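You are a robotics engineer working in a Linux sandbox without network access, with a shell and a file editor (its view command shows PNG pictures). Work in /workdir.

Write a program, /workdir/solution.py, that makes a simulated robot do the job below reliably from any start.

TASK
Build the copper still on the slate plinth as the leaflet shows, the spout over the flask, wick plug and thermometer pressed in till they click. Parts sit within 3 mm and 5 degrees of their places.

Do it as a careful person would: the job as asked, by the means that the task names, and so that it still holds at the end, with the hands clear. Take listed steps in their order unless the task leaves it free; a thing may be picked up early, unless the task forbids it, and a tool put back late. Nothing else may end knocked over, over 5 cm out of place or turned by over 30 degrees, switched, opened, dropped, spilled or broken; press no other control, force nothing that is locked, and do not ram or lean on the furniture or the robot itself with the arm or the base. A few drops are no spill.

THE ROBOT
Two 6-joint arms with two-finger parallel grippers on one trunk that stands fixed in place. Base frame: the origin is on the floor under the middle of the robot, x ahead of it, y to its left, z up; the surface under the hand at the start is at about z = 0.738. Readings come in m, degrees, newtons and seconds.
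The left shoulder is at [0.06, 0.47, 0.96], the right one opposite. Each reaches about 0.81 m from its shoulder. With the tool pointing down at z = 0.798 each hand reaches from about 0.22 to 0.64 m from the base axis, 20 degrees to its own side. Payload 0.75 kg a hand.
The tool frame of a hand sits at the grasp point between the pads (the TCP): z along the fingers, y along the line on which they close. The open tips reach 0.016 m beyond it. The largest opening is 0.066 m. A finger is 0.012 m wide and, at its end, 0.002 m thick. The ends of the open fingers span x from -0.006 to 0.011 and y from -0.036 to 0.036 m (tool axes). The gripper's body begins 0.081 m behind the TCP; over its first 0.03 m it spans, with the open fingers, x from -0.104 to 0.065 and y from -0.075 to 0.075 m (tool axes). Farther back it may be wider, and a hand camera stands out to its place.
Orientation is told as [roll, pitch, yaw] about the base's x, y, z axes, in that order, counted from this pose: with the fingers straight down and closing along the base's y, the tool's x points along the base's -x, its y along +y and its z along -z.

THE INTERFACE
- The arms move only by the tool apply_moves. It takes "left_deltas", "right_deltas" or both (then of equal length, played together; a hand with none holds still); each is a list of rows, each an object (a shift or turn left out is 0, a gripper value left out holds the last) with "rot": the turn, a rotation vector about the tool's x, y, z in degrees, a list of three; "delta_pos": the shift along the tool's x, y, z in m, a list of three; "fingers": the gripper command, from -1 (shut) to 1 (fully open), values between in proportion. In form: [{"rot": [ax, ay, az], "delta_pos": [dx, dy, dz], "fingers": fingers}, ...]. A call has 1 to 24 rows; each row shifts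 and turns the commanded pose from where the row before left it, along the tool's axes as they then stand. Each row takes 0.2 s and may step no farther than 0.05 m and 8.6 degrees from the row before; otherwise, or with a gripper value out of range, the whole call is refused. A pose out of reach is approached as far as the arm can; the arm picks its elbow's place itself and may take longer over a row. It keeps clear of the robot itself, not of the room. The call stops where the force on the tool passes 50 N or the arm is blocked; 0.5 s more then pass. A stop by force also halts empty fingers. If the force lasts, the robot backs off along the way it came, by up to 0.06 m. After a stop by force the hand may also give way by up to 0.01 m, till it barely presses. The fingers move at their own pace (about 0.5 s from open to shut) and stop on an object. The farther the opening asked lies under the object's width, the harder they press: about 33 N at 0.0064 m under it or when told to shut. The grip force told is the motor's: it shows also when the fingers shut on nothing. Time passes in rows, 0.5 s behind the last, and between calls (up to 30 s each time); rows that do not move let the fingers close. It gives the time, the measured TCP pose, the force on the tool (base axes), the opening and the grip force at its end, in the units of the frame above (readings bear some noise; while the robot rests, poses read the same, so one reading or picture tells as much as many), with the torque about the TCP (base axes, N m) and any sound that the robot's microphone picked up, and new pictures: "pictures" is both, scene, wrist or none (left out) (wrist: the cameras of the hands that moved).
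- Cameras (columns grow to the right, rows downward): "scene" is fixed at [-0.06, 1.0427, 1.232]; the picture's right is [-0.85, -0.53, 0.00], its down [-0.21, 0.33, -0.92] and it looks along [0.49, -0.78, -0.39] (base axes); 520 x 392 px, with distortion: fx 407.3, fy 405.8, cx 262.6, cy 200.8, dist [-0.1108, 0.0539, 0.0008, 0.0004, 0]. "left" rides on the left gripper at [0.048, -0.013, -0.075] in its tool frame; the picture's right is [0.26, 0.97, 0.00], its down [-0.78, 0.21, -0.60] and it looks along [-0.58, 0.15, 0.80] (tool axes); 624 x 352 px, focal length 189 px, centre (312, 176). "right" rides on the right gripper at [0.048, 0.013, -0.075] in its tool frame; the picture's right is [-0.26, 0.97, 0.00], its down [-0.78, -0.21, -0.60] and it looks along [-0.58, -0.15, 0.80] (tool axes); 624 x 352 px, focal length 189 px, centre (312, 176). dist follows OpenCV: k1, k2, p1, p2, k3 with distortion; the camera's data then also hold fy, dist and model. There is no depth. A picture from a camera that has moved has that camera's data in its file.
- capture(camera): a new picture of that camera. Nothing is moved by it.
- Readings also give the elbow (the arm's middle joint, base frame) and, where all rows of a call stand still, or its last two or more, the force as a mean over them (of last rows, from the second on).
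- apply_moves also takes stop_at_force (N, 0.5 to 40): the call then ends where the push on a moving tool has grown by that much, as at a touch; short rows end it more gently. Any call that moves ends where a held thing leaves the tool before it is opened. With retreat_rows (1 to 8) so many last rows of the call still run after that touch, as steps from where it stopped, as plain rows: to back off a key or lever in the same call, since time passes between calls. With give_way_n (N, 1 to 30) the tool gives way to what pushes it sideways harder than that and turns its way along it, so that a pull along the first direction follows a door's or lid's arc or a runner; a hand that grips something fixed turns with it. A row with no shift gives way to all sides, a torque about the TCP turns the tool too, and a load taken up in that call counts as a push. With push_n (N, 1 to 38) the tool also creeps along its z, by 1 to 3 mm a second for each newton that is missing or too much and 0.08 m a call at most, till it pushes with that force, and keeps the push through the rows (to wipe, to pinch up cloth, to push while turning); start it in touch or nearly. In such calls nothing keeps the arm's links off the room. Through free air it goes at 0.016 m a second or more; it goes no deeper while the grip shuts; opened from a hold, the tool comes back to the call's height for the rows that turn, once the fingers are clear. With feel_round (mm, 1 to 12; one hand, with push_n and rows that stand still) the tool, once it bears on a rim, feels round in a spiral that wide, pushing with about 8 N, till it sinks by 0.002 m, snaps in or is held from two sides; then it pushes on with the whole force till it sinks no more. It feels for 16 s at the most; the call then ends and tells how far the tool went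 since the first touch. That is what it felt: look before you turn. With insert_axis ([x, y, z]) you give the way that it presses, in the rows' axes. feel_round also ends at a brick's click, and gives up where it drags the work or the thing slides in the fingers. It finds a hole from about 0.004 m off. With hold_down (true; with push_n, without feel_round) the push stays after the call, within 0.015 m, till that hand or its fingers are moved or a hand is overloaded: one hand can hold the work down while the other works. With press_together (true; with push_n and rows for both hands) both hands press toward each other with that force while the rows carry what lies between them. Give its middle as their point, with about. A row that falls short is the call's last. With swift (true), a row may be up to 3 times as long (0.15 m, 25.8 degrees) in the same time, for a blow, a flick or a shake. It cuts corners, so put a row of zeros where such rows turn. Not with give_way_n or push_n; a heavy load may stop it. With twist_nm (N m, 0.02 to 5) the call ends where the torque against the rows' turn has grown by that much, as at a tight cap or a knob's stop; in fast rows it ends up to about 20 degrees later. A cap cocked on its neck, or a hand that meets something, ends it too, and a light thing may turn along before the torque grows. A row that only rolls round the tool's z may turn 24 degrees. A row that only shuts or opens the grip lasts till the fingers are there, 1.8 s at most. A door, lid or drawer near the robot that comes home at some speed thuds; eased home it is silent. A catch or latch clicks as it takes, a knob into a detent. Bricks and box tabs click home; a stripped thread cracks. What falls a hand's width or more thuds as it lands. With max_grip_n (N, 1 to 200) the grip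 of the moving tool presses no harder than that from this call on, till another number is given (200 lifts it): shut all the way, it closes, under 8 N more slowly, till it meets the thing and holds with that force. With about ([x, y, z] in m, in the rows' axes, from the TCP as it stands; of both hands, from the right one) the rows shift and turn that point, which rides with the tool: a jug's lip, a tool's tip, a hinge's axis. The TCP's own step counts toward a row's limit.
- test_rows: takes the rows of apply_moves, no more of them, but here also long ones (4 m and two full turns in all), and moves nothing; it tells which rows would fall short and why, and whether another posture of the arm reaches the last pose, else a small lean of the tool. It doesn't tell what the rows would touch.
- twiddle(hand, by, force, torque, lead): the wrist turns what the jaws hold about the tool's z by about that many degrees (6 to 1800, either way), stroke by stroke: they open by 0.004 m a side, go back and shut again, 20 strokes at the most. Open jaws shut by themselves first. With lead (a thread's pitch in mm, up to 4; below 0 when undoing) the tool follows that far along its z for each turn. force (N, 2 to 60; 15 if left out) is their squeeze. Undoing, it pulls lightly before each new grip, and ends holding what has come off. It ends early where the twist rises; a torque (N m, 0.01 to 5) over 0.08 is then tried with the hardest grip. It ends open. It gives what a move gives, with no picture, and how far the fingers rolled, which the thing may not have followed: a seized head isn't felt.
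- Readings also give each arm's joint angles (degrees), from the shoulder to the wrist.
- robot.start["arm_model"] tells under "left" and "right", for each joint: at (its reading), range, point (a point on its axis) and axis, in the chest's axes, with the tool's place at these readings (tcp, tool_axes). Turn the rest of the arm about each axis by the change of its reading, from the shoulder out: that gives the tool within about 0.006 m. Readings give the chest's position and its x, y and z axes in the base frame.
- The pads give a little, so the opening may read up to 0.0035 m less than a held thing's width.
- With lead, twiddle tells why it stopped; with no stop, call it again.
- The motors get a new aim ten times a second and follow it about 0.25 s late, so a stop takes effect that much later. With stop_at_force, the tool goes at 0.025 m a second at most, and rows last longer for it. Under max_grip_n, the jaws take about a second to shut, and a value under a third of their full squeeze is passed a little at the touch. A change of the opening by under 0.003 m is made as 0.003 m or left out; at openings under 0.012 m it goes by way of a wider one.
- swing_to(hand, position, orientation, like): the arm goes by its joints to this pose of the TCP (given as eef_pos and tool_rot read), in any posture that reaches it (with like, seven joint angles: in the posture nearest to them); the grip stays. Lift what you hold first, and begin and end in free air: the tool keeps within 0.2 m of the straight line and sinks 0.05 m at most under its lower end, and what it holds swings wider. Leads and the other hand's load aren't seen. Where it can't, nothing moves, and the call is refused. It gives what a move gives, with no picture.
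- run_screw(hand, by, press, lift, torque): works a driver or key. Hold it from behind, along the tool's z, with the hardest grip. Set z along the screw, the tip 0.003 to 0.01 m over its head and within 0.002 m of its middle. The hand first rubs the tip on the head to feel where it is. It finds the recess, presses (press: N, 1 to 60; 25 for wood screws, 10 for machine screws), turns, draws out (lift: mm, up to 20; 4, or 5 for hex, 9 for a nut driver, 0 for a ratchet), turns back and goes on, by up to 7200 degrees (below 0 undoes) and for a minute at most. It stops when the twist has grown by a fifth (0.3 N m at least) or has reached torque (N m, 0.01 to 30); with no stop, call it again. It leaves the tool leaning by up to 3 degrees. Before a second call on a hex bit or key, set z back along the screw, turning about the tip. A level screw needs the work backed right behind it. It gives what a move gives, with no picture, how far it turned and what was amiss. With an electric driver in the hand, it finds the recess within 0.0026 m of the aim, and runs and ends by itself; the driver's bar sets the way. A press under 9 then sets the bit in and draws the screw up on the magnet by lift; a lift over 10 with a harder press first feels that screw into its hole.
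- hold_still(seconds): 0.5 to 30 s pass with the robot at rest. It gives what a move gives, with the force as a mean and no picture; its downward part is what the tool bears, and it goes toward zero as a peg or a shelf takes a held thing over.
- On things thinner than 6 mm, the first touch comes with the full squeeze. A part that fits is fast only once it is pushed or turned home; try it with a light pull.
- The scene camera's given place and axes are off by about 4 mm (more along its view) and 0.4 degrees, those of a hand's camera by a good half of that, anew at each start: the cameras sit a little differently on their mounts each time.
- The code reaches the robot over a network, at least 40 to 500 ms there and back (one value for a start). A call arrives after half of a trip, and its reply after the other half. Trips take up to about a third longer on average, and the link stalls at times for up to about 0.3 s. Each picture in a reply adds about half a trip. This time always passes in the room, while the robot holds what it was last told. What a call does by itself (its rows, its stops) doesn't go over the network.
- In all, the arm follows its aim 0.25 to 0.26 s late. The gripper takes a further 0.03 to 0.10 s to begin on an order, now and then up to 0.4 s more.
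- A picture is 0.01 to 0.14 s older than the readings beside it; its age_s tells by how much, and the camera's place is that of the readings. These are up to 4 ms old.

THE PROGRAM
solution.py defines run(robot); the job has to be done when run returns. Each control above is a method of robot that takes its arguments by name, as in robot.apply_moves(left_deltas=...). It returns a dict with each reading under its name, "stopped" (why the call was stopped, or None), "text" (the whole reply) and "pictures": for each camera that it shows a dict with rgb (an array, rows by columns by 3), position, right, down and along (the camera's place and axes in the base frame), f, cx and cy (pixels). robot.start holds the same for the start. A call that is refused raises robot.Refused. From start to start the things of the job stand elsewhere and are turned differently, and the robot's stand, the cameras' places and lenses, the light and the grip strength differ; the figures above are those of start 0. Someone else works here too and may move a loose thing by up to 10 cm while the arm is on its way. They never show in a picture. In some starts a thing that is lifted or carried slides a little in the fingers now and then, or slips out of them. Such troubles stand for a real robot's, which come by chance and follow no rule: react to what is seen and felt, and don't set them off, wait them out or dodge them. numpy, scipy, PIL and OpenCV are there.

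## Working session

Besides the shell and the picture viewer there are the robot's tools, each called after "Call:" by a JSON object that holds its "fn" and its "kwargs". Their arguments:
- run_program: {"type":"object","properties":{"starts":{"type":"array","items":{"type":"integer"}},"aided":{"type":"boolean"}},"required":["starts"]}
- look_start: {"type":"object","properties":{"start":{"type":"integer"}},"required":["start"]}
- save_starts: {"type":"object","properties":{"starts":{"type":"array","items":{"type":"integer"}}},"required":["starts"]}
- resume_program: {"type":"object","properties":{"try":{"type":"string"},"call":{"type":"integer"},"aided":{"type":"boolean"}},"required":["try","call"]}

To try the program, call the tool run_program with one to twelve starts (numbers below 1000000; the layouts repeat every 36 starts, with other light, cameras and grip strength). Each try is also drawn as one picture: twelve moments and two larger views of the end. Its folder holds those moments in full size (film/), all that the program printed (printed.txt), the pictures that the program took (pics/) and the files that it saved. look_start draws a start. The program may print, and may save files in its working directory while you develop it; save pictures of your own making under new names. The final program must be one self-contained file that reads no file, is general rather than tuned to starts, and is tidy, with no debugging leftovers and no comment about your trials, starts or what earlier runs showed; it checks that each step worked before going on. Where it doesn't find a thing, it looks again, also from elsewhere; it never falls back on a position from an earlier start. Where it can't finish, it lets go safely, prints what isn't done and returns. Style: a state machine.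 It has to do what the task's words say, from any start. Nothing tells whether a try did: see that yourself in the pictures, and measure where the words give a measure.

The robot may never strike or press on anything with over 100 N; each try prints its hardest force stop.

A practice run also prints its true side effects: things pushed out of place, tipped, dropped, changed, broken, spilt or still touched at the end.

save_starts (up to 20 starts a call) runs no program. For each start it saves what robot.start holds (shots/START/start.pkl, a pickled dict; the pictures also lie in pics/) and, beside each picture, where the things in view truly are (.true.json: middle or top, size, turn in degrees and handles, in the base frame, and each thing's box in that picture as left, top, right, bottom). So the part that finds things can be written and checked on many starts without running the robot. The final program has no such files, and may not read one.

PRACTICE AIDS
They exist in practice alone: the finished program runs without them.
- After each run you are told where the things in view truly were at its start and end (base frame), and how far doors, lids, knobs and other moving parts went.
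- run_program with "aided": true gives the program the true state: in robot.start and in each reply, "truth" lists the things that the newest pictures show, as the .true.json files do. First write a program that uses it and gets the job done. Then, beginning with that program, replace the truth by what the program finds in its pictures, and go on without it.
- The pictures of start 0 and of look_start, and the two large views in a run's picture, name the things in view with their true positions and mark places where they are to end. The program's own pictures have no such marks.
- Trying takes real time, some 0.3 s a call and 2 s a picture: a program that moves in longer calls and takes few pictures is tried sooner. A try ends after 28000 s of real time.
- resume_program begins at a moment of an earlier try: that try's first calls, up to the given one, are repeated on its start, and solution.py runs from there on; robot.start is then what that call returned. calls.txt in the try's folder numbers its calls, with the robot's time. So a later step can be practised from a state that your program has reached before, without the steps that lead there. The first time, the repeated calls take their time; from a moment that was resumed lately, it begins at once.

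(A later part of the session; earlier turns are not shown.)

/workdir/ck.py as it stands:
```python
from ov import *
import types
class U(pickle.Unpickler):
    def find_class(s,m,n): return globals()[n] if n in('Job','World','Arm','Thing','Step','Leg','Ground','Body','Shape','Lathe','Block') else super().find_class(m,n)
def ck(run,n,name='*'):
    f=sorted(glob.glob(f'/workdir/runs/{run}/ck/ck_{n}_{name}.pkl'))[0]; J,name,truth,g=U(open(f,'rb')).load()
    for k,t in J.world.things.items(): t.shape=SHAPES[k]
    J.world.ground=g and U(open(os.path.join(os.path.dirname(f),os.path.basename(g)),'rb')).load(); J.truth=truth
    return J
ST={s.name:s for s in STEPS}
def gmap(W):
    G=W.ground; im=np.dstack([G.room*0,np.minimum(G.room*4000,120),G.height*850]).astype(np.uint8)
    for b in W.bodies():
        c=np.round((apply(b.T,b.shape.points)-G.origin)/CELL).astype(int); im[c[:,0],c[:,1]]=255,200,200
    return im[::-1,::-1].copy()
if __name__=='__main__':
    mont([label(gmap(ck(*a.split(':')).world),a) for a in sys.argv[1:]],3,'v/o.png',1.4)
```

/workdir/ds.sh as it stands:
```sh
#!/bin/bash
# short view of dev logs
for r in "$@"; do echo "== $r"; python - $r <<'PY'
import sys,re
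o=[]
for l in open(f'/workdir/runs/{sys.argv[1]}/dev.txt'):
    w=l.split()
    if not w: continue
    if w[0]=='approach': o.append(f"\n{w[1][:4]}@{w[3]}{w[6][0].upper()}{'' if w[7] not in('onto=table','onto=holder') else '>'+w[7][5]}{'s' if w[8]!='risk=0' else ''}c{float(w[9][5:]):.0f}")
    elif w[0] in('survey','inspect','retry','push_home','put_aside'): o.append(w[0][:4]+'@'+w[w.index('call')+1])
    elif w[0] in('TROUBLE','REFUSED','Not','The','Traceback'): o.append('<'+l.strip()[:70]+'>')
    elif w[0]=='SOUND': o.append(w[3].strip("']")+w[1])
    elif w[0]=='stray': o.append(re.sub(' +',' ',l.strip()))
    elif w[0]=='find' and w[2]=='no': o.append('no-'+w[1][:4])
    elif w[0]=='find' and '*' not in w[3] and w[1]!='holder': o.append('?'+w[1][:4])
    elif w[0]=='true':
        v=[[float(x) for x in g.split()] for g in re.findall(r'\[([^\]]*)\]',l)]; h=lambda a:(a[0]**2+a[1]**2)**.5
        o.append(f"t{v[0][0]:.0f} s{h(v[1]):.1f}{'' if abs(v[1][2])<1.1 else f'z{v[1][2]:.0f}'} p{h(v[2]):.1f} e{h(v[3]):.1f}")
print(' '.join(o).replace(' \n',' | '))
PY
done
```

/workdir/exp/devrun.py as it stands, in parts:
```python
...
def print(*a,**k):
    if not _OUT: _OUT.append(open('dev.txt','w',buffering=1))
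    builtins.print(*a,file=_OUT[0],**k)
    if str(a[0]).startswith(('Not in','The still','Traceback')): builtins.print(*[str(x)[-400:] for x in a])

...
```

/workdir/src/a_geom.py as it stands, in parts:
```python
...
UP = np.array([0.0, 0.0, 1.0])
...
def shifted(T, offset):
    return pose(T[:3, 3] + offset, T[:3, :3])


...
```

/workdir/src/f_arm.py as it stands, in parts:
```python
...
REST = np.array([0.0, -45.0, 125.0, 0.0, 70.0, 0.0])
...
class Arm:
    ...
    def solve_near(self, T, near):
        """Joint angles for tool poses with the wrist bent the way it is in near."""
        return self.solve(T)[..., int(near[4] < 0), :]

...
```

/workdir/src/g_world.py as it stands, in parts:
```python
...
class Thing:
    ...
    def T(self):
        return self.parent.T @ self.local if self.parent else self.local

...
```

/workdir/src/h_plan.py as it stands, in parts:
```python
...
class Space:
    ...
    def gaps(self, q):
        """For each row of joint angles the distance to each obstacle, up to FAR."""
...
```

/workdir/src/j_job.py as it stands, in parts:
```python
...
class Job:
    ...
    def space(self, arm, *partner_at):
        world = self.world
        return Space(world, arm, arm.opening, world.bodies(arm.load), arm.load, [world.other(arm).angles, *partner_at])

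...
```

Call:
{"fn": "run_program", "kwargs": {"starts": [38,57,41,40,37], "aided": true}}

```text
start 38: the program ran to its end; ended at 1354 s after 957 calls; force stops 0; side effects: none; picture: runs/024_start38/film.png
truly, at the start (base frame, m): slate plinth middle [0.611, -0.056, 0.759], turned 18.0 degrees; brass burner middle [0.63, 0.17, 0.76], turned -3.0 degrees; black stove ring middle [0.631, 0.336, 0.775], turned 23.0 degrees; copper boiler middle [0.517, 0.28, 0.786], turned -97.0 degrees; brass sieve middle [0.576, 0.085, 0.763], turned 72.0 degrees; copper column middle [0.33, -0.013, 0.771], turned -100.0 degrees; onion dome middle [0.493, 0.391, 0.778], turned 76.0 degrees; wooden pillar middle [0.408, -0.313, 0.787], turned -103.0 degrees; copper cooler middle [0.414, -0.441, 0.787], turned 111.0 degrees; cooling coil middle [0.39, -0.126, 0.793], turned -71.0 degrees; receiving flask middle [0.63, -0.326, 0.777], turned -122.0 degrees; swan neck pipe middle [0.551, -0.289, 0.799], turned -87.0 degrees; wick plug middle [0.7, -0.325, 0.755], turned -97.0 degrees; round thermometer middle [0.434, -0.234, 0.759], turned -137.0 degrees; pipe holder middle [0.526, -0.291, 0.779], turned -87.0 degrees
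truly, at the end (base frame, m): slate plinth middle [0.576, -0.079, 0.759], turned 10.0 degrees; brass burner middle [0.493, -0.094, 0.78], turned -52.0 degrees; black stove ring middle [0.493, -0.093, 0.795], turned 29.0 degrees; copper boiler middle [0.494, -0.093, 0.856], turned -179.0 degrees; copper column middle [0.494, -0.093, 0.911], turned -118.0 degrees; onion dome middle [0.493, -0.093, 0.958], turned -18.0 degrees; wooden pillar middle [0.611, -0.072, 0.807], turned -39.0 degrees; copper cooler middle [0.633, -0.068, 0.881], turned 11.0 degrees; cooling coil middle [0.612, -0.072, 0.898], turned -136.0 degrees; receiving flask middle [0.683, -0.059, 0.797], turned -153.0 degrees; swan neck pipe middle [0.552, -0.083, 0.976], turned 10.0 degrees; wick plug middle [0.493, -0.094, 0.799], turned 104.0 degrees; round thermometer middle [0.494, -0.094, 1.018], turned 158.0 degrees; knurled spindle middle [0.461, 0.509, 0.796], turned -86.0 degrees; black hand wheel middle [0.376, 0.51, 0.762], turned -86.0 degrees; black thumb nut middle [0.371, 0.588, 0.763], turned -86.0 degrees
The still is built.

start 57: the program ran to its end; ended at 1459 s after 872 calls; force stops 0; side effects: none; picture: runs/024_start57/film.png
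truly, at the start (base frame, m): slate plinth middle [0.632, -0.08, 0.754], turned -157.0 degrees; brass burner middle [0.276, 0.138, 0.755], turned -159.0 degrees; black stove ring middle [0.364, 0.069, 0.77], turned 76.0 degrees; copper boiler middle [0.516, 0.304, 0.781], turned 16.0 degrees; brass sieve middle [0.389, 0.286, 0.758], turned -45.0 degrees; copper column middle [0.304, -0.131, 0.766], turned -170.0 degrees; onion dome middle [0.296, 0.318, 0.773], turned 106.0 degrees; wooden pillar middle [0.282, -0.262, 0.782], turned -172.0 degrees; copper cooler middle [0.307, -0.487, 0.782], turned -119.0 degrees; cooling coil middle [0.368, -0.275, 0.788], turned -27.0 degrees; receiving flask middle [0.68, -0.398, 0.772], turned 36.0 degrees; swan neck pipe middle [0.506, -0.432, 0.794], turned -101.0 degrees; wick plug middle [0.422, -0.054, 0.75], turned 160.0 degrees; round thermometer middle [0.356, -0.39, 0.754], turned -57.0 degrees; knurled spindle middle [0.414, 0.417, 0.791], turned -92.0 degrees; black hand wheel middle [0.329, 0.427, 0.757], turned -92.0 degrees
truly, at the end (base frame, m): slate plinth middle [0.593, -0.094, 0.754], turned -161.0 degrees; brass burner middle [0.674, -0.067, 0.775], turned 115.0 degrees; black stove ring middle [0.364, 0.069, 0.77], turned 76.0 degrees; copper boiler middle [0.516, 0.304, 0.781], turned 16.0 degrees; brass sieve middle [0.389, 0.286, 0.758], turned -45.0 degrees; copper column middle [0.304, -0.131, 0.766], turned -170.0 degrees; onion dome middle [0.296, 0.318, 0.773], turned 106.0 degrees; wooden pillar middle [0.56, -0.105, 0.802], turned -58.0 degrees; copper cooler middle [0.307, -0.487, 0.782], turned -119.0 degrees; cooling coil middle [0.368, -0.275, 0.788], turned -27.0 degrees; receiving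 flask middle [0.491, -0.129, 0.792], turned 68.0 degrees; swan neck pipe middle [0.506, -0.432, 0.794], turned -101.0 degrees; wick plug middle [0.422, -0.054, 0.75], turned 160.0 degrees; round thermometer middle [0.356, -0.39, 0.754], turned -57.0 degrees; knurled spindle middle [0.414, 0.417, 0.791], turned -92.0 degrees; black thumb nut middle [0.331, 0.505, 0.758], turned -92.0 degrees
Not in place: wick, stove, boiler, sieve, column, dome, cooler, coil, pipe, thermometer

start 41: the program ran to its end; ended at 1573 s after 852 calls; force stops 0; side effects: none; picture: runs/024_start41/film.png
truly, at the start (base frame, m): slate plinth middle [0.516, -0.037, 0.762], turned -97.0 degrees; brass burner middle [0.357, 0.086, 0.762], turned -143.0 degrees; black stove ring middle [0.365, 0.232, 0.777], turned -30.0 degrees; copper boiler middle [0.518, 0.4, 0.788], turned -162.0 degrees; brass sieve middle [0.311, -0.05, 0.766], turned -84.0 degrees; copper column middle [0.287, 0.323, 0.773], turned -7.0 degrees; onion dome middle [0.347, 0.438, 0.78], turned 0.0 degrees; wooden pillar middle [0.261, -0.244, 0.789], turned 154.0 degrees; copper cooler middle [0.223, -0.357, 0.79], turned -93.0 degrees; cooling coil middle [0.394, -0.031, 0.795], turned -95.0 degrees; receiving flask middle [0.318, -0.326, 0.78], turned -164.0 degrees; swan neck pipe middle [0.457, -0.341, 0.801], turned -96.0 degrees; wick plug middle [0.585, -0.325, 0.758], turned 116.0 degrees; round thermometer middle [0.382, -0.454, 0.764], turned 174.0 degrees; pipe holder middle [0.432, -0.339, 0.781], turned -96.0 degrees; knurled spindle middle [0.377, 0.532, 0.799], turned -91.0 degrees
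truly, at the end (base frame, m): slate plinth middle [0.515, -0.038, 0.762], turned -97.0 degrees; brass burner middle [0.524, 0.046, 0.782], turned -123.0 degrees; black stove ring middle [0.526, 0.046, 0.797], turned 18.0 degrees; copper boiler middle [0.525, 0.047, 0.858], turned 172.0 degrees; copper column middle [0.525, 0.047, 0.913], turned 81.0 degrees; onion dome middle [0.526, 0.047, 0.961], turned -148.0 degrees; wooden pillar middle [0.512, -0.073, 0.809], turned 147.0 degrees; copper cooler middle [0.509, -0.095, 0.884], turned -97.0 degrees; cooling coil middle [0.511, -0.072, 0.901], turned -106.0 degrees; receiving flask middle [0.503, -0.144, 0.8], turned -156.0 degrees; swan neck pipe middle [0.447, -0.354, 0.765], turned -105.0 degrees; round thermometer middle [0.382, -0.454, 0.764], turned 174.0 degrees; black hand wheel middle [0.292, 0.54, 0.764], turned -91.0 degrees; black thumb nut middle [0.294, 0.618, 0.765], turned -91.0 degrees; knurled spindle middle [0.377, 0.532, 0.799], turned -91.0 degrees; peg board middle [0.334, 0.607, 0.774], turned -91.0 degrees
Not in place: pipe, thermometer

start 40: the program ran to its end; ended at 1129 s after 819 calls; force stops 0; side effects: none; picture: runs/024_start40/film.png
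truly, at the start (base frame, m): slate plinth middle [0.367, 0.005, 0.751], turned -90.0 degrees; brass burner middle [0.348, 0.339, 0.751], turned -160.0 degrees; black stove ring middle [0.492, 0.033, 0.766], turned -39.0 degrees; copper boiler middle [0.422, 0.467, 0.777], turned 4.0 degrees; brass sieve middle [0.198, -0.066, 0.755], turned 34.0 degrees; copper column middle [0.365, 0.242, 0.762], turned -26.0 degrees; onion dome middle [0.274, 0.219, 0.769], turned -63.0 degrees; wooden pillar middle [0.53, -0.112, 0.778], turned -62.0 degrees; copper cooler middle [0.276, -0.39, 0.779], turned -16.0 degrees; cooling coil middle [0.218, 0.1, 0.784], turned 51.0 degrees; receiving flask middle [0.211, -0.164, 0.768], turned -30.0 degrees; swan neck pipe middle [0.429, -0.316, 0.79], turned -89.0 degrees; wick plug middle [0.42, -0.433, 0.746], turned 3.0 degrees; round thermometer middle [0.513, -0.201, 0.751], turned 139.0 degrees; leaflet middle [0.616, 0.342, 0.87], turned -90.0 degrees; knurled spindle middle [0.32, 0.535, 0.788], turned -90.0 degrees
truly, at the end (base frame, m): slate plinth middle [0.367, 0.005, 0.751], turned -90.0 degrees; brass burner middle [0.366, 0.091, 0.771], turned 172.0 degrees; black stove ring middle [0.367, 0.091, 0.786], turned -44.0 degrees; copper boiler middle [0.367, 0.092, 0.847], turned -46.0 degrees; copper column middle [0.366, 0.092, 0.902], turned -40.0 degrees; onion dome middle [0.366, 0.092, 0.949], turned -64.0 degrees; wooden pillar middle [0.367, -0.029, 0.798], turned -43.0 degrees; copper cooler middle [0.367, -0.051, 0.873], turned -89.0 degrees; cooling coil middle [0.367, -0.028, 0.89], turned 31.0 degrees; swan neck pipe middle [0.367, 0.033, 0.968], turned -90.0 degrees; round thermometer middle [0.366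, 0.093, 1.01], turned 108.0 degrees; knurled spindle middle [0.32, 0.535, 0.788], turned -90.0 degrees; black hand wheel middle [0.235, 0.541, 0.753], turned -90.0 degrees; brass spacer middle [0.319, 0.61, 0.768], turned -90.0 degrees; peg board middle [0.274, 0.609, 0.763], turned -90.0 degrees; red crossbar middle [0.434, 0.62, 0.749], turned -90.0 degrees
truly, parts that move: light switch rocker turns from -7 (shut) to 7 (open) degrees: 7 at the start, 7 to 7 on the way, 7 at the end
The still is built.

start 37: the program ran to its end; ended at 440 s after 265 calls; force stops 0; side effects: none; picture: runs/024_start37/film.png
truly, at the start (base frame, m): slate plinth middle [0.39, -0.073, 0.749], turned -81.0 degrees; brass burner middle [0.203, 0.331, 0.749], turned -105.0 degrees; black stove ring middle [0.469, 0.29, 0.764], turned 13.0 degrees; copper boiler middle [0.32, 0.323, 0.775], turned -54.0 degrees; brass sieve middle [0.216, 0.052, 0.753], turned -157.0 degrees; copper column middle [0.499, 0.033, 0.76], turned -172.0 degrees; onion dome middle [0.366, 0.196, 0.767], turned 99.0 degrees; wooden pillar middle [0.251, -0.088, 0.776], turned -78.0 degrees; copper cooler middle [0.28, -0.348, 0.777], turned -174.0 degrees; cooling coil middle [0.266, -0.214, 0.782], turned -119.0 degrees; receiving flask middle [0.551, -0.268, 0.766], turned -74.0 degrees; swan neck pipe middle [0.449, -0.386, 0.788], turned -81.0 degrees; wick plug middle [0.584, -0.33, 0.745], turned -15.0 degrees; round thermometer middle [0.559, -0.196, 0.749], turned -104.0 degrees; knurled spindle middle [0.325, 0.438, 0.786], turned -86.0 degrees; pipe holder middle [0.425, -0.39, 0.768], turned -81.0 degrees
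truly, at the end (base frame, m): slate plinth middle [0.39, -0.073, 0.749], turned -81.0 degrees; brass burner middle [0.377, 0.01, 0.769], turned -84.0 degrees; black stove ring middle [0.469, 0.29, 0.764], turned 13.0 degrees; copper boiler middle [0.32, 0.323, 0.775], turned -54.0 degrees; brass sieve middle [0.216, 0.052, 0.753], turned -157.0 degrees; copper column middle [0.499, 0.033, 0.76], turned -172.0 degrees; onion dome middle [0.366, 0.196, 0.767], turned 99.0 degrees; wooden pillar middle [0.396, -0.108, 0.796], turned -93.0 degrees; copper cooler middle [0.28, -0.348, 0.777], turned -174.0 degrees; cooling coil middle [0.266, -0.214, 0.782], turned -119.0 degrees; receiving flask middle [0.408, -0.18, 0.786], turned -57.0 degrees; swan neck pipe middle [0.449, -0.386, 0.788], turned -81.0 degrees; wick plug middle [0.378, 0.011, 0.789], turned -161.0 degrees; round thermometer middle [0.559, -0.196, 0.749], turned -104.0 degrees; knurled spindle middle [0.325, 0.438, 0.786], turned -86.0 degrees; brass spacer middle [0.32, 0.513, 0.766], turned -86.0 degrees
Not in place: stove, boiler, sieve, column, dome, cooler, coil, pipe, thermometer
```

```bash
cd /workdir && ./ds.sh 024_start38 024_start57 024_start41 024_start40 024_start37 | cut -c1-2300
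```

```text
== 024_start38
surv@6 no-stov no-wick no-wick no-wick insp@50 | plin@59R>tc6 | plin@84R>tc2 | burn@108Lc6 retr@157 t0 s1.3 p1.3 e0.5 | flas@186Rc7 t0 s0.6 p0.6 e0.2 | pill@244Rc3 t0 s0.8 p0.8 e0.1 | wick@296R>tsc12 stray wick [ 1.9 -0.4 -3.7] 2 | wick@330Lc6 t4 s1.4 p1.0 e0.8 push@387 snap401 t0 s0.0 p0.8 e0.7 | stov@414Lc5 t0 s1.7 p1.7 e0.5 | boil@470Lc4 t0 s0.0 p1.7 e0.4 | siev@523Lc4 retr@568 t0 s1.4 p3.0 e1.5 | colu@598Rc1 t0 s0.0 p1.9 e1.2 | dome@662Lc4 t0 s0.0 p1.0 e1.3 | cool@720Rc6 t0 s0.9 p1.6 e1.1 | coil@779Rc3 t0 s0.7 p0.5 e0.1 | pipe@848Rc2 t0 s0.5 p1.2 e0.4 | ther@897Rc2 snap941 t1 s0.9 p1.7 e1.1 <The still is built.>
== 024_start57
surv@6 no-wick no-wick insp@50 | plin@57R>tc1 | burn@81L>tc11 | burn@109Rc9 t0 s0.9 p0.9 e0.8 | flas@158Rc1 t0 s0.2 p0.2 e0.3 | pill@209Rc2 t0 s0.4 p0.4 e0.4 <TROUBLE 254 choose no grip takes the wick to its place> surv@254 <TROUBLE 300 choose no grip takes the wick to its place> surv@300 <TROUBLE 344 choose no grip takes the wick to its place> surv@344 <TROUBLE 388 choose no grip takes the wick to its place> surv@388 <TROUBLE 432 choose no grip takes the wick to its place> surv@432 <TROUBLE 476 choose no grip takes the wick to its place> surv@476 <TROUBLE 520 choose no grip takes the wick to its place> surv@520 <TROUBLE 564 choose no grip takes the wick to its place> surv@564 <TROUBLE 608 choose no grip takes the wick to its place> surv@608 <TROUBLE 652 choose no grip takes the wick to its place> surv@652 <TROUBLE 696 choose no grip takes the wick to its place> surv@696 <TROUBLE 740 choose no grip takes the wick to its place> surv@740 <TROUBLE 784 choose no grip takes the wick to its place> surv@784 <TROUBLE 828 choose no grip takes the wick to its place> surv@828 <TROUBLE 872 choose no grip takes the wick to its place>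 <Not in place: wick, stove, boiler, sieve, column, dome, cooler, coil, >
== 024_start41
surv@6 no-ther no-wick no-ther no-wick insp@50 no-ther no-ther insp@56 no-ther insp@64 no-ther insp@70 no-ther insp@78 no-ther | burn@86Lc2 t0 s1.4 p1.4 e0.6 | flas@134Rc1 t0 s1.1 p1.1 e0.3 | pill@186Rc1 t0 s0.4 p0.4 e0.3 | wick@238Rc6 snap281 t0 s0.0 p1.4 e0.6 | stov@292Lc3 t0 s0.8 p0.8 e0.9 | boil@347Lc2 t0 s1.0 p0.9 e0.2 | siev@400Lc2 t0 s1.4 p1.7 e1.1 | colu@452Lc2 t0 s0.0 p0.8 e0.4 | dome@505Lc3 t0 s1.0 p0.9 e0.1 | cool@555Rc5 t0 s0.8 p1.0 e0.3 | coil@607Rc1 t0 s1.0 p0.8 e0.7 | pipe@671Rc4 <TROUBLE 687 lift the right arm fell short (stopped in row 5 (right han> surv@690 no-pipe no-ther insp@733 no-pipe no-ther insp@740 stray pipe [-10.6 3.7 -9.7] 8 no-pipe no-ther insp@747 stray pipe [ -9.8 -2.5 -10.5] 7 no-pipe no-ther insp@755 no-pipe no-ther insp@763 no-pipe no-ther surv@770 no-pipe no-ther insp@815 no-pipe no-ther insp@823 no-pipe no-ther insp@830 no-pipe no-pipe insp@838 <REFUSED swing_to it found no way there; nothing moved> <TROUBLE 844 inspect the left arm could not swing (it found no way ther> surv@844 <REFUSED swing_to it found no way there; nothing moved> <TROUBLE 846 survey the left arm could not swing (it found no way there> <REFUSED swing_to it found no way there; nothing moved> <REFUSED swing_to it found no way there; nothing moved> <Not in place: pipe, thermometer>
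== 024_start40
surv@6 no-wick no-wick insp@50 | burn@58Lc1 t0 s1.0 p1.0 e0.7 | flas@112Rc1 t0 s1.0 p1.0 e0.8 | pill@161Rc1 t0 s0.0 p0.0 e0.2 | wick@217R>tc9 stray wick [ 5.8 -0.5 -2. ] 4 | wick@248Rc5 snap294 t1 s0.0 p1.0 e0.8 | stov@302Lc2 t0 s1.0 p1.0 e0.8 | boil@366Lc1 t0 s1.4 p2.8 e1.3 | siev@418Lc2 t0 s1.0 p1.0 e1.9 | colu@477Lc1 t0 s0.0 p1.4 e1.2 | dome@534Lc1 t0 s0.0 p1.0 e0.5 | cool@582Rc3 t0 s0.8 p0.6 e0.5 | coil@633Rc1 t0 s1.6 p2.0 e1.5 | pipe@705Rc3 t0 s0.5 p2.1 e0.6 | ther@763Rc3 snap807 t0 s1.1 p3.2 e0.4 <The still is built.>
== 024_start37
surv@6 no-wick no-wick insp@50 | burn@58Lc4 t0 s1.0 p1.0 e0.4 | flas@108Rc1 t0 s1.1 p1.1 e1.1 | pill@162Rc1 t0 s0.7 p0.7 e0.2 | wick@213Rc5 snap252 t4 s1.4 p1.3 e0.5 | stov@262Lc2 <TROUBLE 262 approach the right arm finds no free way> surv@262 <TROUBLE 262 survey the right arm finds no free way> surv@262 <TROUBLE 262 survey the right arm finds no free way> surv@262 <TROUBLE 262 survey the right arm finds no free way> <Not in place: stove, boiler, sieve, column, dome, cooler, coil, pipe, >
```

```bash
cd /workdir && awk '/^carry wick/,/^recover/' runs/024_start37/dev.txt | cut -c1-200 | grep -v "^   look 2[34]"; cat > z.py <<'E'
from ck import *
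np.set_printoptions(precision=1,suppress=True,linewidth=170)
J=ck('024_start37',262,'approach'); W=J.world; a=W.arms[1]; sp=J.space(a)
print(a.angles,a.q,W.arms[0].angles,a.opening); names=['floor','plat','ground','partner']+[b.name for b in sp.bodies]
for dz in (0,.02,.04,.08,.13):
    q=a.solve_near(shifted(a.T,dz*UP),a.angles); 
    if np.isfinite(q).all(): g=sp.gaps(q[None])[0]; print(dz,q,{n:round(x*1e3) for n,x in zip(names,g) if x<.029})
g=sp.gaps(REST[None])[0]; print({n:round(x*1e3) for n,x in zip(names,g) if x<.029}, a.T[:3,3]*100, W.arms[0].T[:3,3]*100)
E
python z.py
```

```text
carry wick call 226 t=378 real=379
   travel r 2 -> [ 70.  39.  95. -87.  41. -59.] off [-0.3 -0.5  0.1  0.2  0.1 -0.1]
align wick call 230 t=388 real=387
   travel l 1 -> [-31.  45.  79. -56.  72. -17.] off [-1.4 -0.7  0.8  1.5  0.1 -1. ]
   settle 1x [-0.7 -0.8  0.9] [ 0.2  0.3 -0.3]
insert wick call 237 t=399 real=400
   settle 2x [ 0.1 -0.   0.4] [ 0.6 -0.3  0.1]
   sink 249 True 0.3,1.2,11.6(F-2.2) 0.6,1.6,11.6(o0.21 F-0.2) 0.2,0.7,8.0(o0.10 F0.5) 0.4,0.0,5.8(o0.09 F3.1) 0.5,-0.0,5.3(o0.26 F4.1) 0.3,-0.1,4.4(o0.42 F5.6) 0.3,-0.2,3.9(o0.59 F6.3)
press wick call 249 t=412 real=416
   push 250 at [ 0.1 -0.4  1.1] F 7.1 7.3
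   push 251 at [ 0.2 -0.5  0.9] F 11.9 12.9
  SOUND 252 ['heard: snap']
   push 252 at [ 0.2 -0.4  0.7] F 14.9 14.6
   push 253 at [ 0.3 -0.5  0.6] F 16.6 16.4
   push 254 at [ 0.5 -0.4  0.1] F 20.7 20.9
   push 255 at [ 0.6 -0.5  0.1] F 21.7 22.3
   push 256 at [ 0.6 -0.7  0.1] F 25.0 25.7
   push 257 at [ 0.7 -0.7 -0. ] F 27.5 27.9
release wick call 257 t=420 real=428
check wick call 260 t=424 real=433
   look 261 r 0.1s burn(0.55,154,1) wick(0.56,104,3) | err vs burn [-1.  -0.9  0.5] tilt 0.3/[4]
   look 262 l 0.2s burn(0.59,130,1) wick(0.53,85,5) | err vs burn [-0.9 -0.8 -1. ] tilt 0.4/[4]
   true seat wick [4] [-0.8  1.1  1. ] pl [0.2 1.3 0.5] est [-0.1  0.5 -0.2]
choose wick call 262 t=426 real=436
approach stove call 262 t=426 real=437 left onto=plinth risk=0 cost=2.3 q=[-23.  33.  97.   0.  50.  -0.]
TROUBLE 262 approach the right arm finds no free way
recover stove call 262 t=426 real=438
[ 70.7  39.7  94.1 -85.9  40.6 -61.2] [ 68.5  39.5  94.7 -82.7  42.1 -67.5] [-31.2  45.1  78.4 -56.1  71.8 -17.1] 0.0296
0 [ 70.7  39.7  94.1 -85.9  40.6 -61.2] {'plat': 25, 'partner': 21, 'wick': 25}
0.02 [ 70.7  37.2  94.1 -83.   40.9 -65. ] {'plat': 26, 'partner': 12}
0.04 [ 70.7  34.7  93.9 -80.   41.3 -68.9] {'partner': 12}
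0.08 [ 70.7  30.3  92.8 -74.   42.5 -77. ] {}
0.13 [ 70.7  25.6  90.  -66.6  45.1 -87.3] {}
{} [36.9  1.2 83.3] [40.8  7.6 84.2]
```

```bash
cd /workdir && cat src/i_find.py
```

```text
# ---------------------------------------------------------------- finding things

# How far each colour in a picture (columns) speaks for each colour of a thing (rows).
AKIN = np.array([[1, 0.3, 0, 0, 0.4, -0.3], [0, 1, 0, 0, 0.5, -0.3], [0, 0, 1, 0, 0, 0],
                 [0, 0, 0, 1, 0, 0], [0, -0.3, 0, 0.6, 0.6, -0.3]], np.float32)
CELL, CORNER, CELLS = np.array([0.004, 0.004, 0.007]), np.array([0.12, -0.7]), (200, 350, 17)


def disc(count):
    """Points of a grid, so many across, that fill the unit circle."""
    points = np.stack(np.meshgrid(*[np.linspace(-1, 1, count)] * 2), -1).reshape(-1, 2)
    return points[np.linalg.norm(points, axis=1) <= 1]


def distance_to(cells):
    return distance_transform_edt(~cells) * CELL[0] if cells.any() else np.ones(cells.shape)


def hull_of(corners):
    """The cells of the table's map within the convex hull of the given ones."""
    outline = cv2.convexHull(np.round(corners[:, 1::-1]).astype(np.int32))
    return cv2.fillConvexPoly(np.zeros(CELLS[:2], np.uint8), outline, 1) > 0


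def patches(cells):
    """The label of each cell's patch, and the extents and the area of each patch (m)."""
    _, labels, stats, _ = cv2.connectedComponentsWithStats(cells.astype(np.uint8))
    return labels, stats[:, 2:] * CELL[0] ** np.array([1, 1, 2])


def tints(view):
    """Redness, blueness and lightness of each pixel."""
    r, g, b = cv2.split(np.log(cv2.GaussianBlur(view.rgb.astype(np.float32), (0, 0), 0.7) + 8))
    return cv2.merge([r - g, b - g, (r + g + b) / 3])


def table_tints(view, floor):
    uv, seen = view.project(np.stack(np.meshgrid(np.arange(0.3, 0.66, 0.015), np.arange(-0.5, 0.5, 0.015), [floor]), -1))
    return view.look_up(tints(view), uv[seen])


def table_hue(views, floor):
    """The commonest redness and blueness where one camera's views show the table."""
    hues = np.vstack([table_tints(view, floor) for view in views])[:, :2]
    alike = cdist(hues[::8], hues) < 0.04
    return np.median(hues[alike[alike.sum(1).argmax()]], axis=0)


def judge_colours(view, floor):
    """Gives the view maps of how well its pixels suit each colour, judged against the table's."""
    table = table_tints(view, floor)
    lights = table[np.linalg.norm(table[:, :2] - view.arm.hue, axis=1) < 0.06, 2]
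    tint = tints(view)
    red, blue, light = cv2.split(tint - np.r_[view.arm.hue, np.median(lights if len(lights) > 20 else tint[view.clear > 3, 2])])
    grey = ramp(red, 0.36, 0.26) * ramp(blue, 0.035, 0.1)
    suits = {BROWN: ramp(red, 0.15, 0.3) * (0.4 + 0.6 * ramp(blue + red, -0.25, 0.05)),
             BRASS: ramp(red, 0.08, 0.16) * ramp(blue + 0.8 * red, 0.25, -0.1),
             BLACK: ramp(red, 0.4, 0.3) * ramp(light - 2 * blue, -0.4, -0.7),
             GREY: grey * ramp(light, -0.5, -0.25), WHITE: grey * ramp(light, 0.1, 0.45),
             TABLE: ramp(np.hypot(red, blue), 0.12, 0.07) * ramp(light, -1.0, -0.7) * (1 - grey ** 2)}
    view.colours = np.dstack([suits[colour] for colour in sorted(suits)]).astype(np.float16)


@lru_cache
def resting_poses(name):
    """The poses in which a thing stays put on a level top, with its weight over the origin; upright first."""
    shape, keyed = SHAPES[name], name in KEYED
    points = np.vstack([shape.points, shape.creases[:, :3]])
    if keyed:
        z, a = np.linspace(-1, 1, 2000), np.arange(2000) * 2.39996
    else:
        z, a = -np.cos(np.radians(np.arange(181))), np.zeros(181)
    downs = np.c_[np.sqrt(1 - z * z) * np.cos(a), np.sqrt(1 - z * z) * np.sin(a), z]
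    lowest = np.array([(points @ down).max() for down in downs])
    height = lowest - downs @ shape.weight
    stable = height <= [height[downs @ down > (0.93 if keyed else 0.995)].min() for down in downs]
    poses = [pose(lowest[k] * UP, turn_between(downs[k], -UP)) for k in np.flatnonzero(stable | (z == -1))]
    return [shifted(T, -apply(T, shape.weight) * [1, 1, 0]) for T in poses]


def spins_of(name, rest):
    """The turns about the upright in which a resting thing looks different."""
    return np.arange(0, 360, 8 if name in KEYED else 18 if abs(rest[2, 2]) < 0.98 else 360)


def onto_ground(world, spots):
    """Sets the spots on the table, or on the plinth or the holder's board where they lie over those."""
    spots[:, 2] = world.floor
    for tray in (world.things["plinth"], world.things["holder"]):
        if tray.known:
            top = tray.shape.solids[0].high
            spots[(np.abs(apply(inv(tray.T), spots)) < top + 0.002)[:, :2].all(1), 2] += top[2]
    return spots


def nearest(views, body):
    """The views that show a body best."""
    points = apply(body.T, body.shape.points[::20])
    return sorted(views, key=lambda view: np.linalg.norm(view.camera[:3, 3] - body.middle) -
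                  0.5 * view.project(points)[1].mean())[:4]


def support(body, views, others):
    """How well the views bear out the edges of a body."""
    matches = [m for m in (fit(view, body, scatter(1.5, 0.7), others) for view in views) if m]
    weights = np.sqrt([m.count for m in matches])
    return weights @ [m.merit for m in matches] / (weights.sum() + 3)


def slide(body, views, others):
    """Slides and spins a body a little, till its edges lie on those of the views."""
    shown = [(view, edges) for view in views for edges in [Edges(view, body, others, cell=1.8)] if len(edges) >= 15]
    step, pivot, spins = np.zeros(6), apply(body.T, body.shape.weight), len(spins_of(body.name, body.T))
    shift = 0.004 + 0.13 * body.shape.radius
    for reach, blur in ((1.0, 2 + (shift > 0.012)), (0.3, 1.2)) if shown else ():
        steps = step + RANDOM.uniform(-reach, reach, (int(shift * 3e4), 6)) * [shift, shift, 0, 0, 0, (spins > 1) * 5 / spins]
        step = steps[np.argmax(sum(scan(view, edges, steps, pivot, blur) for view, edges in shown))]
    return body.at(nudged(body.T, step, pivot))


def cover(body, views, others):
    """Slides a body to where it covers most pixels of its own colours and fewest of others; small patches count more.

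    Gives that balance, as a share of its bounding disc, and the body."""
    shape, scores = body.shape, []
    colours, share = np.array([solid.colour for solid in shape.solids]), np.bincount(shape.colour) / len(shape.colour)
    shifts = disc(9) @ np.eye(2, 3) * (0.004 + 0.05 * shape.radius)
    for view in views:
        eye = view.camera[:3, 3]
        rays = unit(body.middle - eye + shape.radius * disc(41) @ turn_between(UP, body.middle - eye)[:, :2].T)
        depths = shape.depths(apply(inv(body.T), eye), rays @ body.T[:3, :3])
        on = np.isfinite(depths.min(0))
        colour, points = colours[depths.argmin(0)[on]], eye + rays[on] * depths.min(0)[on, None]
        uv, seen = view.project(points + shifts[:, None])
        votes = np.minimum((view.look_up(view.colours, uv) * AKIN[colour]).sum(-1), 1) - 0.4
        scores.append((votes * seen) @ (~hidden(eye, points, others) / share[colour] ** 0.45) / len(rays))
    return np.max(scores, 1).mean() - 0.7 * np.mean(scores), body.at(shifted(body.T, shifts[np.sum(scores, 0).argmax()]))


def orient(world, body, rests, views):
    """Of all ways in which a thing may rest at the body's place the one that the views bear out best, and how well."""
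    others = world.bodies(world.things[body.name])
    spot = onto_ground(world, apply(body.T, [body.shape.weight]))[0]
    ways = [cover(body.at(pose(spot, R) @ rest), views, others) for rest in rests for R in rot(2, spins_of(body.name, rest))]
    ways = [(score, slide(way, views, others)) for score, way in sorted(ways, key=lambda way: -way[0])[:5]]
    ways = [(score, way, support(way, views, others)) for score, way in ways]
    return max(ways, key=lambda way: way[0] * 0.1 / body.shape.radius + way[2])[1:]


@dataclass
class Find:
    """A place where a thing may be."""
    contrast: float
    body: Body
    support: float

    @property
    def merit(self):
        return self.support * math.sqrt(self.contrast)


class Finder:
    """Looks for things all over the table, in a grid of the colours that several views give the room over it."""

    def __init__(self, world, views):
        self.world, self.views, self.origin = world, views, np.r_[CORNER, world.floor]
        total, self.empty = np.zeros(CELLS + (TABLE + 2,), np.float32), np.zeros(CELLS, bool)
        for view in views:
            uv = np.stack(np.meshgrid(*map(np.arange, view.size)), -1)
            weight = np.minimum(view.rays(uv.reshape(-1, 2))[:, 2], 0).reshape(uv.shape[:2]) ** 2 * (view.clear > 3)
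            layers = (np.dstack([view.colours, np.ones_like(weight)]) * weight[..., None]).astype(np.float32)
            lens = np.array([[view.f, 0, view.centre[0]], [0, view.f, view.centre[1]], [0, 0, 1]]) @ inv(view.camera)[:3]
            for level in range(CELLS[2]):
                plane = np.c_[[0, CELL[1], 0, 0], [CELL[0], 0, 0, 0], np.r_[self.origin + level * CELL * UP, 1]]
                shown = cv2.warpPerspective(layers, lens @ plane, CELLS[1::-1], flags=cv2.INTER_LINEAR | cv2.WARP_INVERSE_MAP)
                total[:, :, level] += shown
                self.empty[:, :, level] |= shown[..., TABLE] > np.maximum(0.7 * shown[..., -1], 0.12)
        total /= total[..., -1:] + 0.1
        total *= 1 - total[..., TABLE, None]
        self.colours = total
        self.bare = cv2.medianBlur(self.empty[..., 0].astype(np.uint8), 3) > 0
        labels, sizes = patches(self.bare)
        self.top = hull_of(np.vstack([np.argwhere(labels == 1 + sizes[1:, 2].argmax()), CELLS[:2]]))

    def colours_at(self, points, colours):
        cells = np.clip(np.round((points - self.origin) / CELL).astype(np.int32), 0, np.array(CELLS) - 1)
        return self.colours[cells[..., 0], cells[..., 1], cells[..., 2], colours]

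    def covered(self, margin):
        """The cells of the table within the margin of a known thing."""
        hulls = [hull_of((apply(body.T, body.shape.points) - self.origin) / CELL) for body in self.world.bodies()]
        return distance_to(np.any(hulls + [self.bare & False], axis=0)) <= margin

    def spots(self, shape):
        """Places that have some of the shape's main colour, and how well what is round them suits a loose thing."""
        colour, size, plinth = np.bincount(shape.colour).argmax(), shape.radius, self.world.things["plinth"]
        main, covered = self.colours[:, :, :5, colour].max(2), self.covered(0.008)
        wide = distance_to(distance_to(self.bare | covered) > size + 0.02) < size + 0.012
        likely = (cv2.GaussianBlur(main, (0, 0), 0.4 * size / CELL[0]) > 0.04) & ~wide & (distance_to(self.top) < 0.03)
        odds = np.ones(CELLS[:2])
        if size < 0.02:
            labels, sizes = patches(self.top & ~self.bare & ~covered)
            odds[distance_to((labels > 0) & (sizes[labels, :2].max(-1) > 3 * size + 0.04)) < 0.008] = 0.45
        if colour == GREY and size < 0.05:
            odds -= 0.8 * ramp(cv2.GaussianBlur(main * ~covered, (0, 0), 0.05 / CELL[0]), 0.12, 0.35)
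        stride = 1 + (size > 0.03) + (size > 0.1)
        cells = stride * np.argwhere(likely[::stride, ::stride, None])
        spots, odds = onto_ground(self.world, self.origin + cells * CELL), odds[cells[:, 0], cells[:, 1]]
        if plinth.known:
            odds[plinth.shape.distance(apply(inv(plinth.T), spots), -1.0) < 0.005] *= 0.6
        return spots, odds

    def guesses(self, thing, rest, count):
        """Poses like rest at which the thing's colours are on it but not round it, with that contrast."""
        shape, (spots, odds), spins = thing.shape, self.spots(thing.shape), spins_of(thing.name, rest)
        inner, outer = (apply(rest, shape.points + off * shape.normals) for off in (-1.5 * MM, 7 * MM + 0.08 * shape.radius))
        weight = (outer[:, 2] > 0) & (((shape.points - shape.middle) * shape.normals).sum(1) > 0)
        weight = weight / (np.bincount(shape.colour, weight)[shape.colour] + 1) ** 0.7
        k = np.searchsorted(np.cumsum(weight), (np.arange(64) + RANDOM.random(64)) / 64 * weight.sum())
        score = np.stack([(self.colours_at(spots[:, None] + inner[k] @ R.T, shape.colour[k]) -
                           self.colours_at(spots[:, None] + outer[k] @ R.T, shape.colour[k])).mean(1)
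                          for R in rot(2, spins)], 1) * odds[:, None]
        while count and score.max(initial=0) > 0.04:
            i, j = np.unravel_index(np.argmax(score), score.shape)
            contrast, body = score[i, j], thing.body.at(pose(spots[i], rot(2, spins[j])) @ rest)
            score[np.linalg.norm(spots - spots[i], axis=1) < max(0.02, 0.5 * shape.radius)] = 0
            if not any(overlap(body, other) for other in self.world.bodies(thing)):
                count -= 1
                yield contrast, body

    def finds(self, thing, rests):
        """The places where the thing may rest in one of these ways, the likeliest first."""
        others, finds = self.world.bodies(thing), []
        for rest in rests:
            for contrast, guess in self.guesses(thing, rest, 5):
                views = nearest(self.views, guess)
                body = slide(guess, views, others)
                finds.append(Find(contrast, body, support(body, views, others)))
        finds.sort(key=lambda find: -find.merit)
        finds = [find for i, find in enumerate(finds)
                 if all(np.linalg.norm(find.body.middle - better.body.middle) > 0.02 for better in finds[:i])][:3]
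        if thing.name in KEYED:
            for find in finds:
                find.body, find.support = orient(self.world, find.body, rests, nearest(self.views, find.body))
        return sorted(finds, key=lambda find: -find.merit)


def overlap(body, other):
    if other.name not in ("plinth", "holder", "pipe") and np.linalg.norm(other.middle - body.middle) < 0.025:
        return True
    return np.mean(other.shape.distance(apply(inv(other.T) @ body.T, body.shape.points[::5]), 3 * MM) < MM) > 0.3


def anchor(world, views):
    """Finds the plinth in the views of an arm whose errors are not known yet, and ties the arm to it."""
    plinth, tries = world.things["plinth"], []
    guesses = [plinth.body] if plinth.known else [
        guess.at(guess.T @ pose(rotation=R)) for _, guess in Finder(world, views).guesses(plinth, np.eye(4), 2)
        for R in rot(2, [0, 180])]
    for view in views:
        with world.recall(view) as arm:
            for guess in guesses:
                if view.project(apply(guess.T, guess.shape.points[::20]))[1].mean() > 0.45:
                    match = fit(view, guess, world.doubt(plinth, arm.camera, guess.middle) + scatter(12, 0.2, 1, 4))
                    tries += [(match.merit * min(match.count / 300, 1) ** 0.5, view, guess, match)] if match else []
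    merit, best, guess, match = max(tries, key=lambda each: each[0], default=(0, None, None, None))
    if merit < 0.38:
        return False
    if not plinth.known:
        world.put(plinth, guess.T, scatter(40, 0.02, 0.1, 20))
    with world.recall(best) as arm:
        world.tie(plinth, arm.camera, match.body.T, guess.middle, match.covariance + scatter(3, 1))
    world.review(sorted(views, key=lambda view: np.linalg.norm(view.q - best.q)))
    return True


class Ground:
    """Where the table is open, and how far any point is from the clutter that stands on the rest of it."""

    def __init__(self, finder):
        clear = (finder.bare | finder.covered(0.025)) & finder.top
        self.origin, self.room = finder.origin, distance_to(~clear)
        labels, sizes = patches(cv2.morphologyEx((finder.top & ~clear).astype(np.uint8), cv2.MORPH_OPEN, np.ones((4, 4), np.uint8)))
        clutter = (labels > 0) & (sizes[labels, 2] > 0.002)
        tall = distance_to(distance_to(finder.empty[..., -1] | ~clutter) > 0.04) < 0.06
        rows = np.arange(CELLS[0])[:, None]
        depth = (rows - np.maximum.accumulate(rows * ~clutter)) * CELL[0]
        self.height = clutter * np.minimum(0.03 + 1.8 * depth, np.where(tall, 0.28, 0.105))
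        self.height[:, -2:] = 0.2
        self.gaps = distance_transform_edt(self.height[::2, ::2, None] <= np.arange(48) * 2 * CELL[0]) * 2 * CELL[0]

    def room_at(self, points):
        """How far the open table reaches round each point."""
        return self.room[tuple(np.clip(np.round((points - self.origin) / CELL), 0, np.array(CELLS) - 1).astype(int).T[:2])]

    def distance(self, points):
        cells = np.round((points - self.origin) / (2 * CELL[0]))
        return self.gaps[tuple(np.clip(cells, 0, np.array(self.gaps.shape) - 1).astype(int).T)] - CELL[0]
```

```bash
cd /workdir && awk '/^approach pipe/,/^survey/' runs/024_start41/dev.txt | cut -c1-200; grep "find ther" runs/024_start41/dev.txt | head -8 | cut -c1-200;  grep "find pipe" runs/024_start41/dev.txt | cut -c1-220 | head -9; awk '/^inspect pipe call 838/,/^survey/' runs/024_start41/dev.txt | cut -c1-200; python - <<'E'
import pickle,numpy as np
L=pickle.load(open(f'runs/024_start41/log.pkl','rb'))
for n,name,k,r in L:
    if 682<=n<=689: print(n,name,len(k.get('right_deltas',[])),r['right_grip_width'],r['right_finger_force'],r['right_eef_pos'],r['right_ft_force'],r['right_moment'],r.get('heard'))
    if n>=843: print(n,name,r['left_joint angles'],r['left_eef_pos'],k.get('like'))
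E
```

```text
approach pipe call 671 t=1056 real=1036 right onto=dome risk=0 cost=3.9 q=[  3.  28. 118.  81.  54.  42.]
   travel l 2 -> [  2. -46. 126.  -2.  70.   2.] off [ 1.6 -1.3  0.5 -1.7 -0.2  1.8]
   travel r 2 -> [  3.  22. 118.  78.  56.  48.] off [ 0.1 -0.3  0.2  0.9  0.5 -1.3]
   look 677 r 0.2s pipe(0.68,230,2) pipe(0.68,233,3) | err vs plin [-1.8 -1.   0.7] tilt 0.3/[0]
grasp pipe call 677 t=1073 real=1043
   look 679 r 0.1s pipe(0.73,244,3) | err vs plin [-1.8 -1.   0.7] tilt 0.3/[0]
   settle 2x [-0.  -0.6  0.4] [-0.2  0.1  0.4]
   settle 2x [1.  0.1 0.4] [ 0.7 -0.1  0.1]
lift pipe call 685 t=1082 real=1048
  STOPPED 686 stopped in row 5 (right hand): the held thing left the tool; the commanded pose is now the measured one []
TROUBLE 687 lift the right arm fell short (stopped in row 5 (right hand): the held thing left the tool; the commanded pose is now the measured one)
recover pipe call 687 t=1085 real=1050
survey pipe call 690 t=1088 real=1052
   find thermometer no  33,20@61,70t90 24,22@40,-46t90*11mm 28,15@59,70t49 2s
   find thermometer no  27,20@61,70t90 26,19@59,70t49 24,18@38,-45t49*8mm 2s
   find thermometer no  25,28@38,-45t90*5mm 32,14@47,11t90 25,16@59,70t49 2s
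   find thermometer no  25,31@38,-46t90*3mm 27,22@59,70t49 32,15@48,11t90 2s
   find thermometer no  23,25@59,70t49 31,21@38,-46t49*6mm 25,18@48,9t49 4s
   find thermometer no  30,20@38,-46t49*6mm 43,20@61,71t90 28,14@48,11t90 5s
   find thermometer no  45,17@61,71t90 32,21@38,-46t49*5mm 21,18@35,23t49 5s
   find thermometer no  46,14@61,71t49 30,20@39,-45t49*5mm 33,17@61,70t90 6s
   find pipe YES *3mm 1s
   find pipe no  32,47@19,60t0 36,42@19,54t0 35,35@18,39t0 33,22@33,52t95 34,21@46,-37t92*16mm 29,17@39,55t92 12s
   find pipe no  30,32@18,31t0 28,32@18,23t0 26,19@19,40t0 35,46@45,-36t95*2mm 41,22@45,-34t95*13mm 30,21@51,60t95 14s
   find pipe no  24,33@18,32t0 24,31@18,24t0 24,19@19,56t0 33,21@34,52t92 35,21@46,-34t95*12mm 30,18@51,61t92 15s
   find pipe no  27,32@18,33t0 27,28@18,35t0 24,29@18,26t0 37,22@47,-35t95*17mm 30,20@34,53t92 32,15@40,67t95 17s
   find pipe no  24,31@18,31t0 24,29@19,52t0 25,24@18,39t0 35,20@47,-35t95*16mm 31,19@28,57t95 32,17@39,55t92 17s
   find pipe no  24,21@18,55t0 27,18@25,60t0 23,18@62,25t0 34,19@47,-35t95*17mm 30,20@28,57t95 33,18@51,61t92 16s
   find pipe no  27,23@18,1t0 27,22@31,50t0 24,21@18,29t0 29,23@51,60t95 31,20@47,-34t92*22mm 28,21@32,69t95 13s
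   find pipe no  24,31@19,48t0 22,31@19,50t0 28,23@32,50t0 31,23@28,58t95 34,21@47,-34t95*17mm 28,19@28,69t92 13s
inspect pipe call 838 t=1527 real=1478
   travel r 1 -> [  0. -46. 125.  -1.  70.  -0.] off [ 0.1 -0.9  0.  -0.6  0.3 -0.1]
   travel l 1 -> [ -6.  -2. 136.   4.  72.   2.] off [-1.5  0.4 -0.7  0.8 -0.3 -0.9]
   look 841 l 0.1s  | err vs dome [ 23.5 110.9  23.1] tilt 0.8/[94]
   travel l 1 -> [ 23. -21. 150. -12.  64.  81.] off [-2.2  1.8 -0.8 -0.8  0.3 -4.7]
   look 843 l 0.1s  | err vs dome [ 23.4 110.9  23.1] tilt 0.8/[94]
  STOPPED 844 None ["left hand out of reach, approached as far as the arm can: row 3 (row 3: the arm would meet the robot's body; short by 0.007 m and 5.0 degrees)"]
  REFUSED swing_to it found no way there; nothing moved
TROUBLE 844 inspect the left arm could not swing (it found no way there; nothing moved)
recover pipe call 844 t=1569 real=1496
survey pipe call 844 t=1569 real=1496
682 apply_moves 3 0.0337 0.2 [0.455, -0.2882, 0.8378] [-3.0, -0.3, 1.5] [0.11, 0.08, 0.03] None
683 apply_moves 2 0.0337 0.1 [0.4551, -0.287, 0.8361] [-0.2, -0.6, -0.7] [0.11, 0.01, -0.02] None
684 apply_moves 2 0.0337 0.1 [0.4553, -0.2891, 0.8357] [0.2, -0.8, -0.3] [-0.12, -0.04, 0.0] None
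685 apply_moves 1 0.0168 33.2 [0.4558, -0.2893, 0.8362] [-1.4, -0.2, 2.5] [-0.01, -0.07, -0.07] None
686 apply_moves 5 0.0 25.9 [0.4552, -0.2895, 0.8688] [-0.2, -0.7, -3.6] [-0.04, -0.04, -0.12] None
687 swing_to 0 0.0 25.8 [0.4546, -0.2895, 0.8673] [0.7, 0.0, 2.0] [0.07, 0.01, 0.03] None
688 apply_moves 1 0.0 25.6 [0.4537, -0.2933, 0.8652] [-0.5, 0.9, 0.5] [0.11, 0.05, 0.02] None
689 apply_moves 1 0.034 0.0 [0.4531, -0.2937, 0.8644] [-2.2, -0.5, 0.2] [0.11, 0.05, 0.01] None
843 apply_moves [-23.5, -20.7, 0.0, 150.3, 11.9, 63.9, -79.9] [0.2001, 0.4904, 0.8791] None
844 apply_moves [-20.4, -21.0, 0.0, 150.5, 10.7, 64.2, -73.3] [0.1977, 0.4855, 0.8791] None
845 apply_moves [-20.4, -21.0, 0.0, 150.5, 10.7, 64.2, -73.3] [0.1976, 0.4855, 0.8791] None
846 apply_moves [-19.8, -21.0, 0.0, 150.5, 10.2, 64.2, -72.7] [0.1972, 0.4856, 0.8788] None
847 apply_moves [-19.8, -21.0, 0.0, 150.5, 10.2, 64.2, -72.7] [0.1972, 0.4857, 0.8788] None
848 apply_moves [-19.8, -21.0, 0.0, 150.5, 10.2, 64.2, -72.7] [0.1972, 0.4857, 0.8788] None
```

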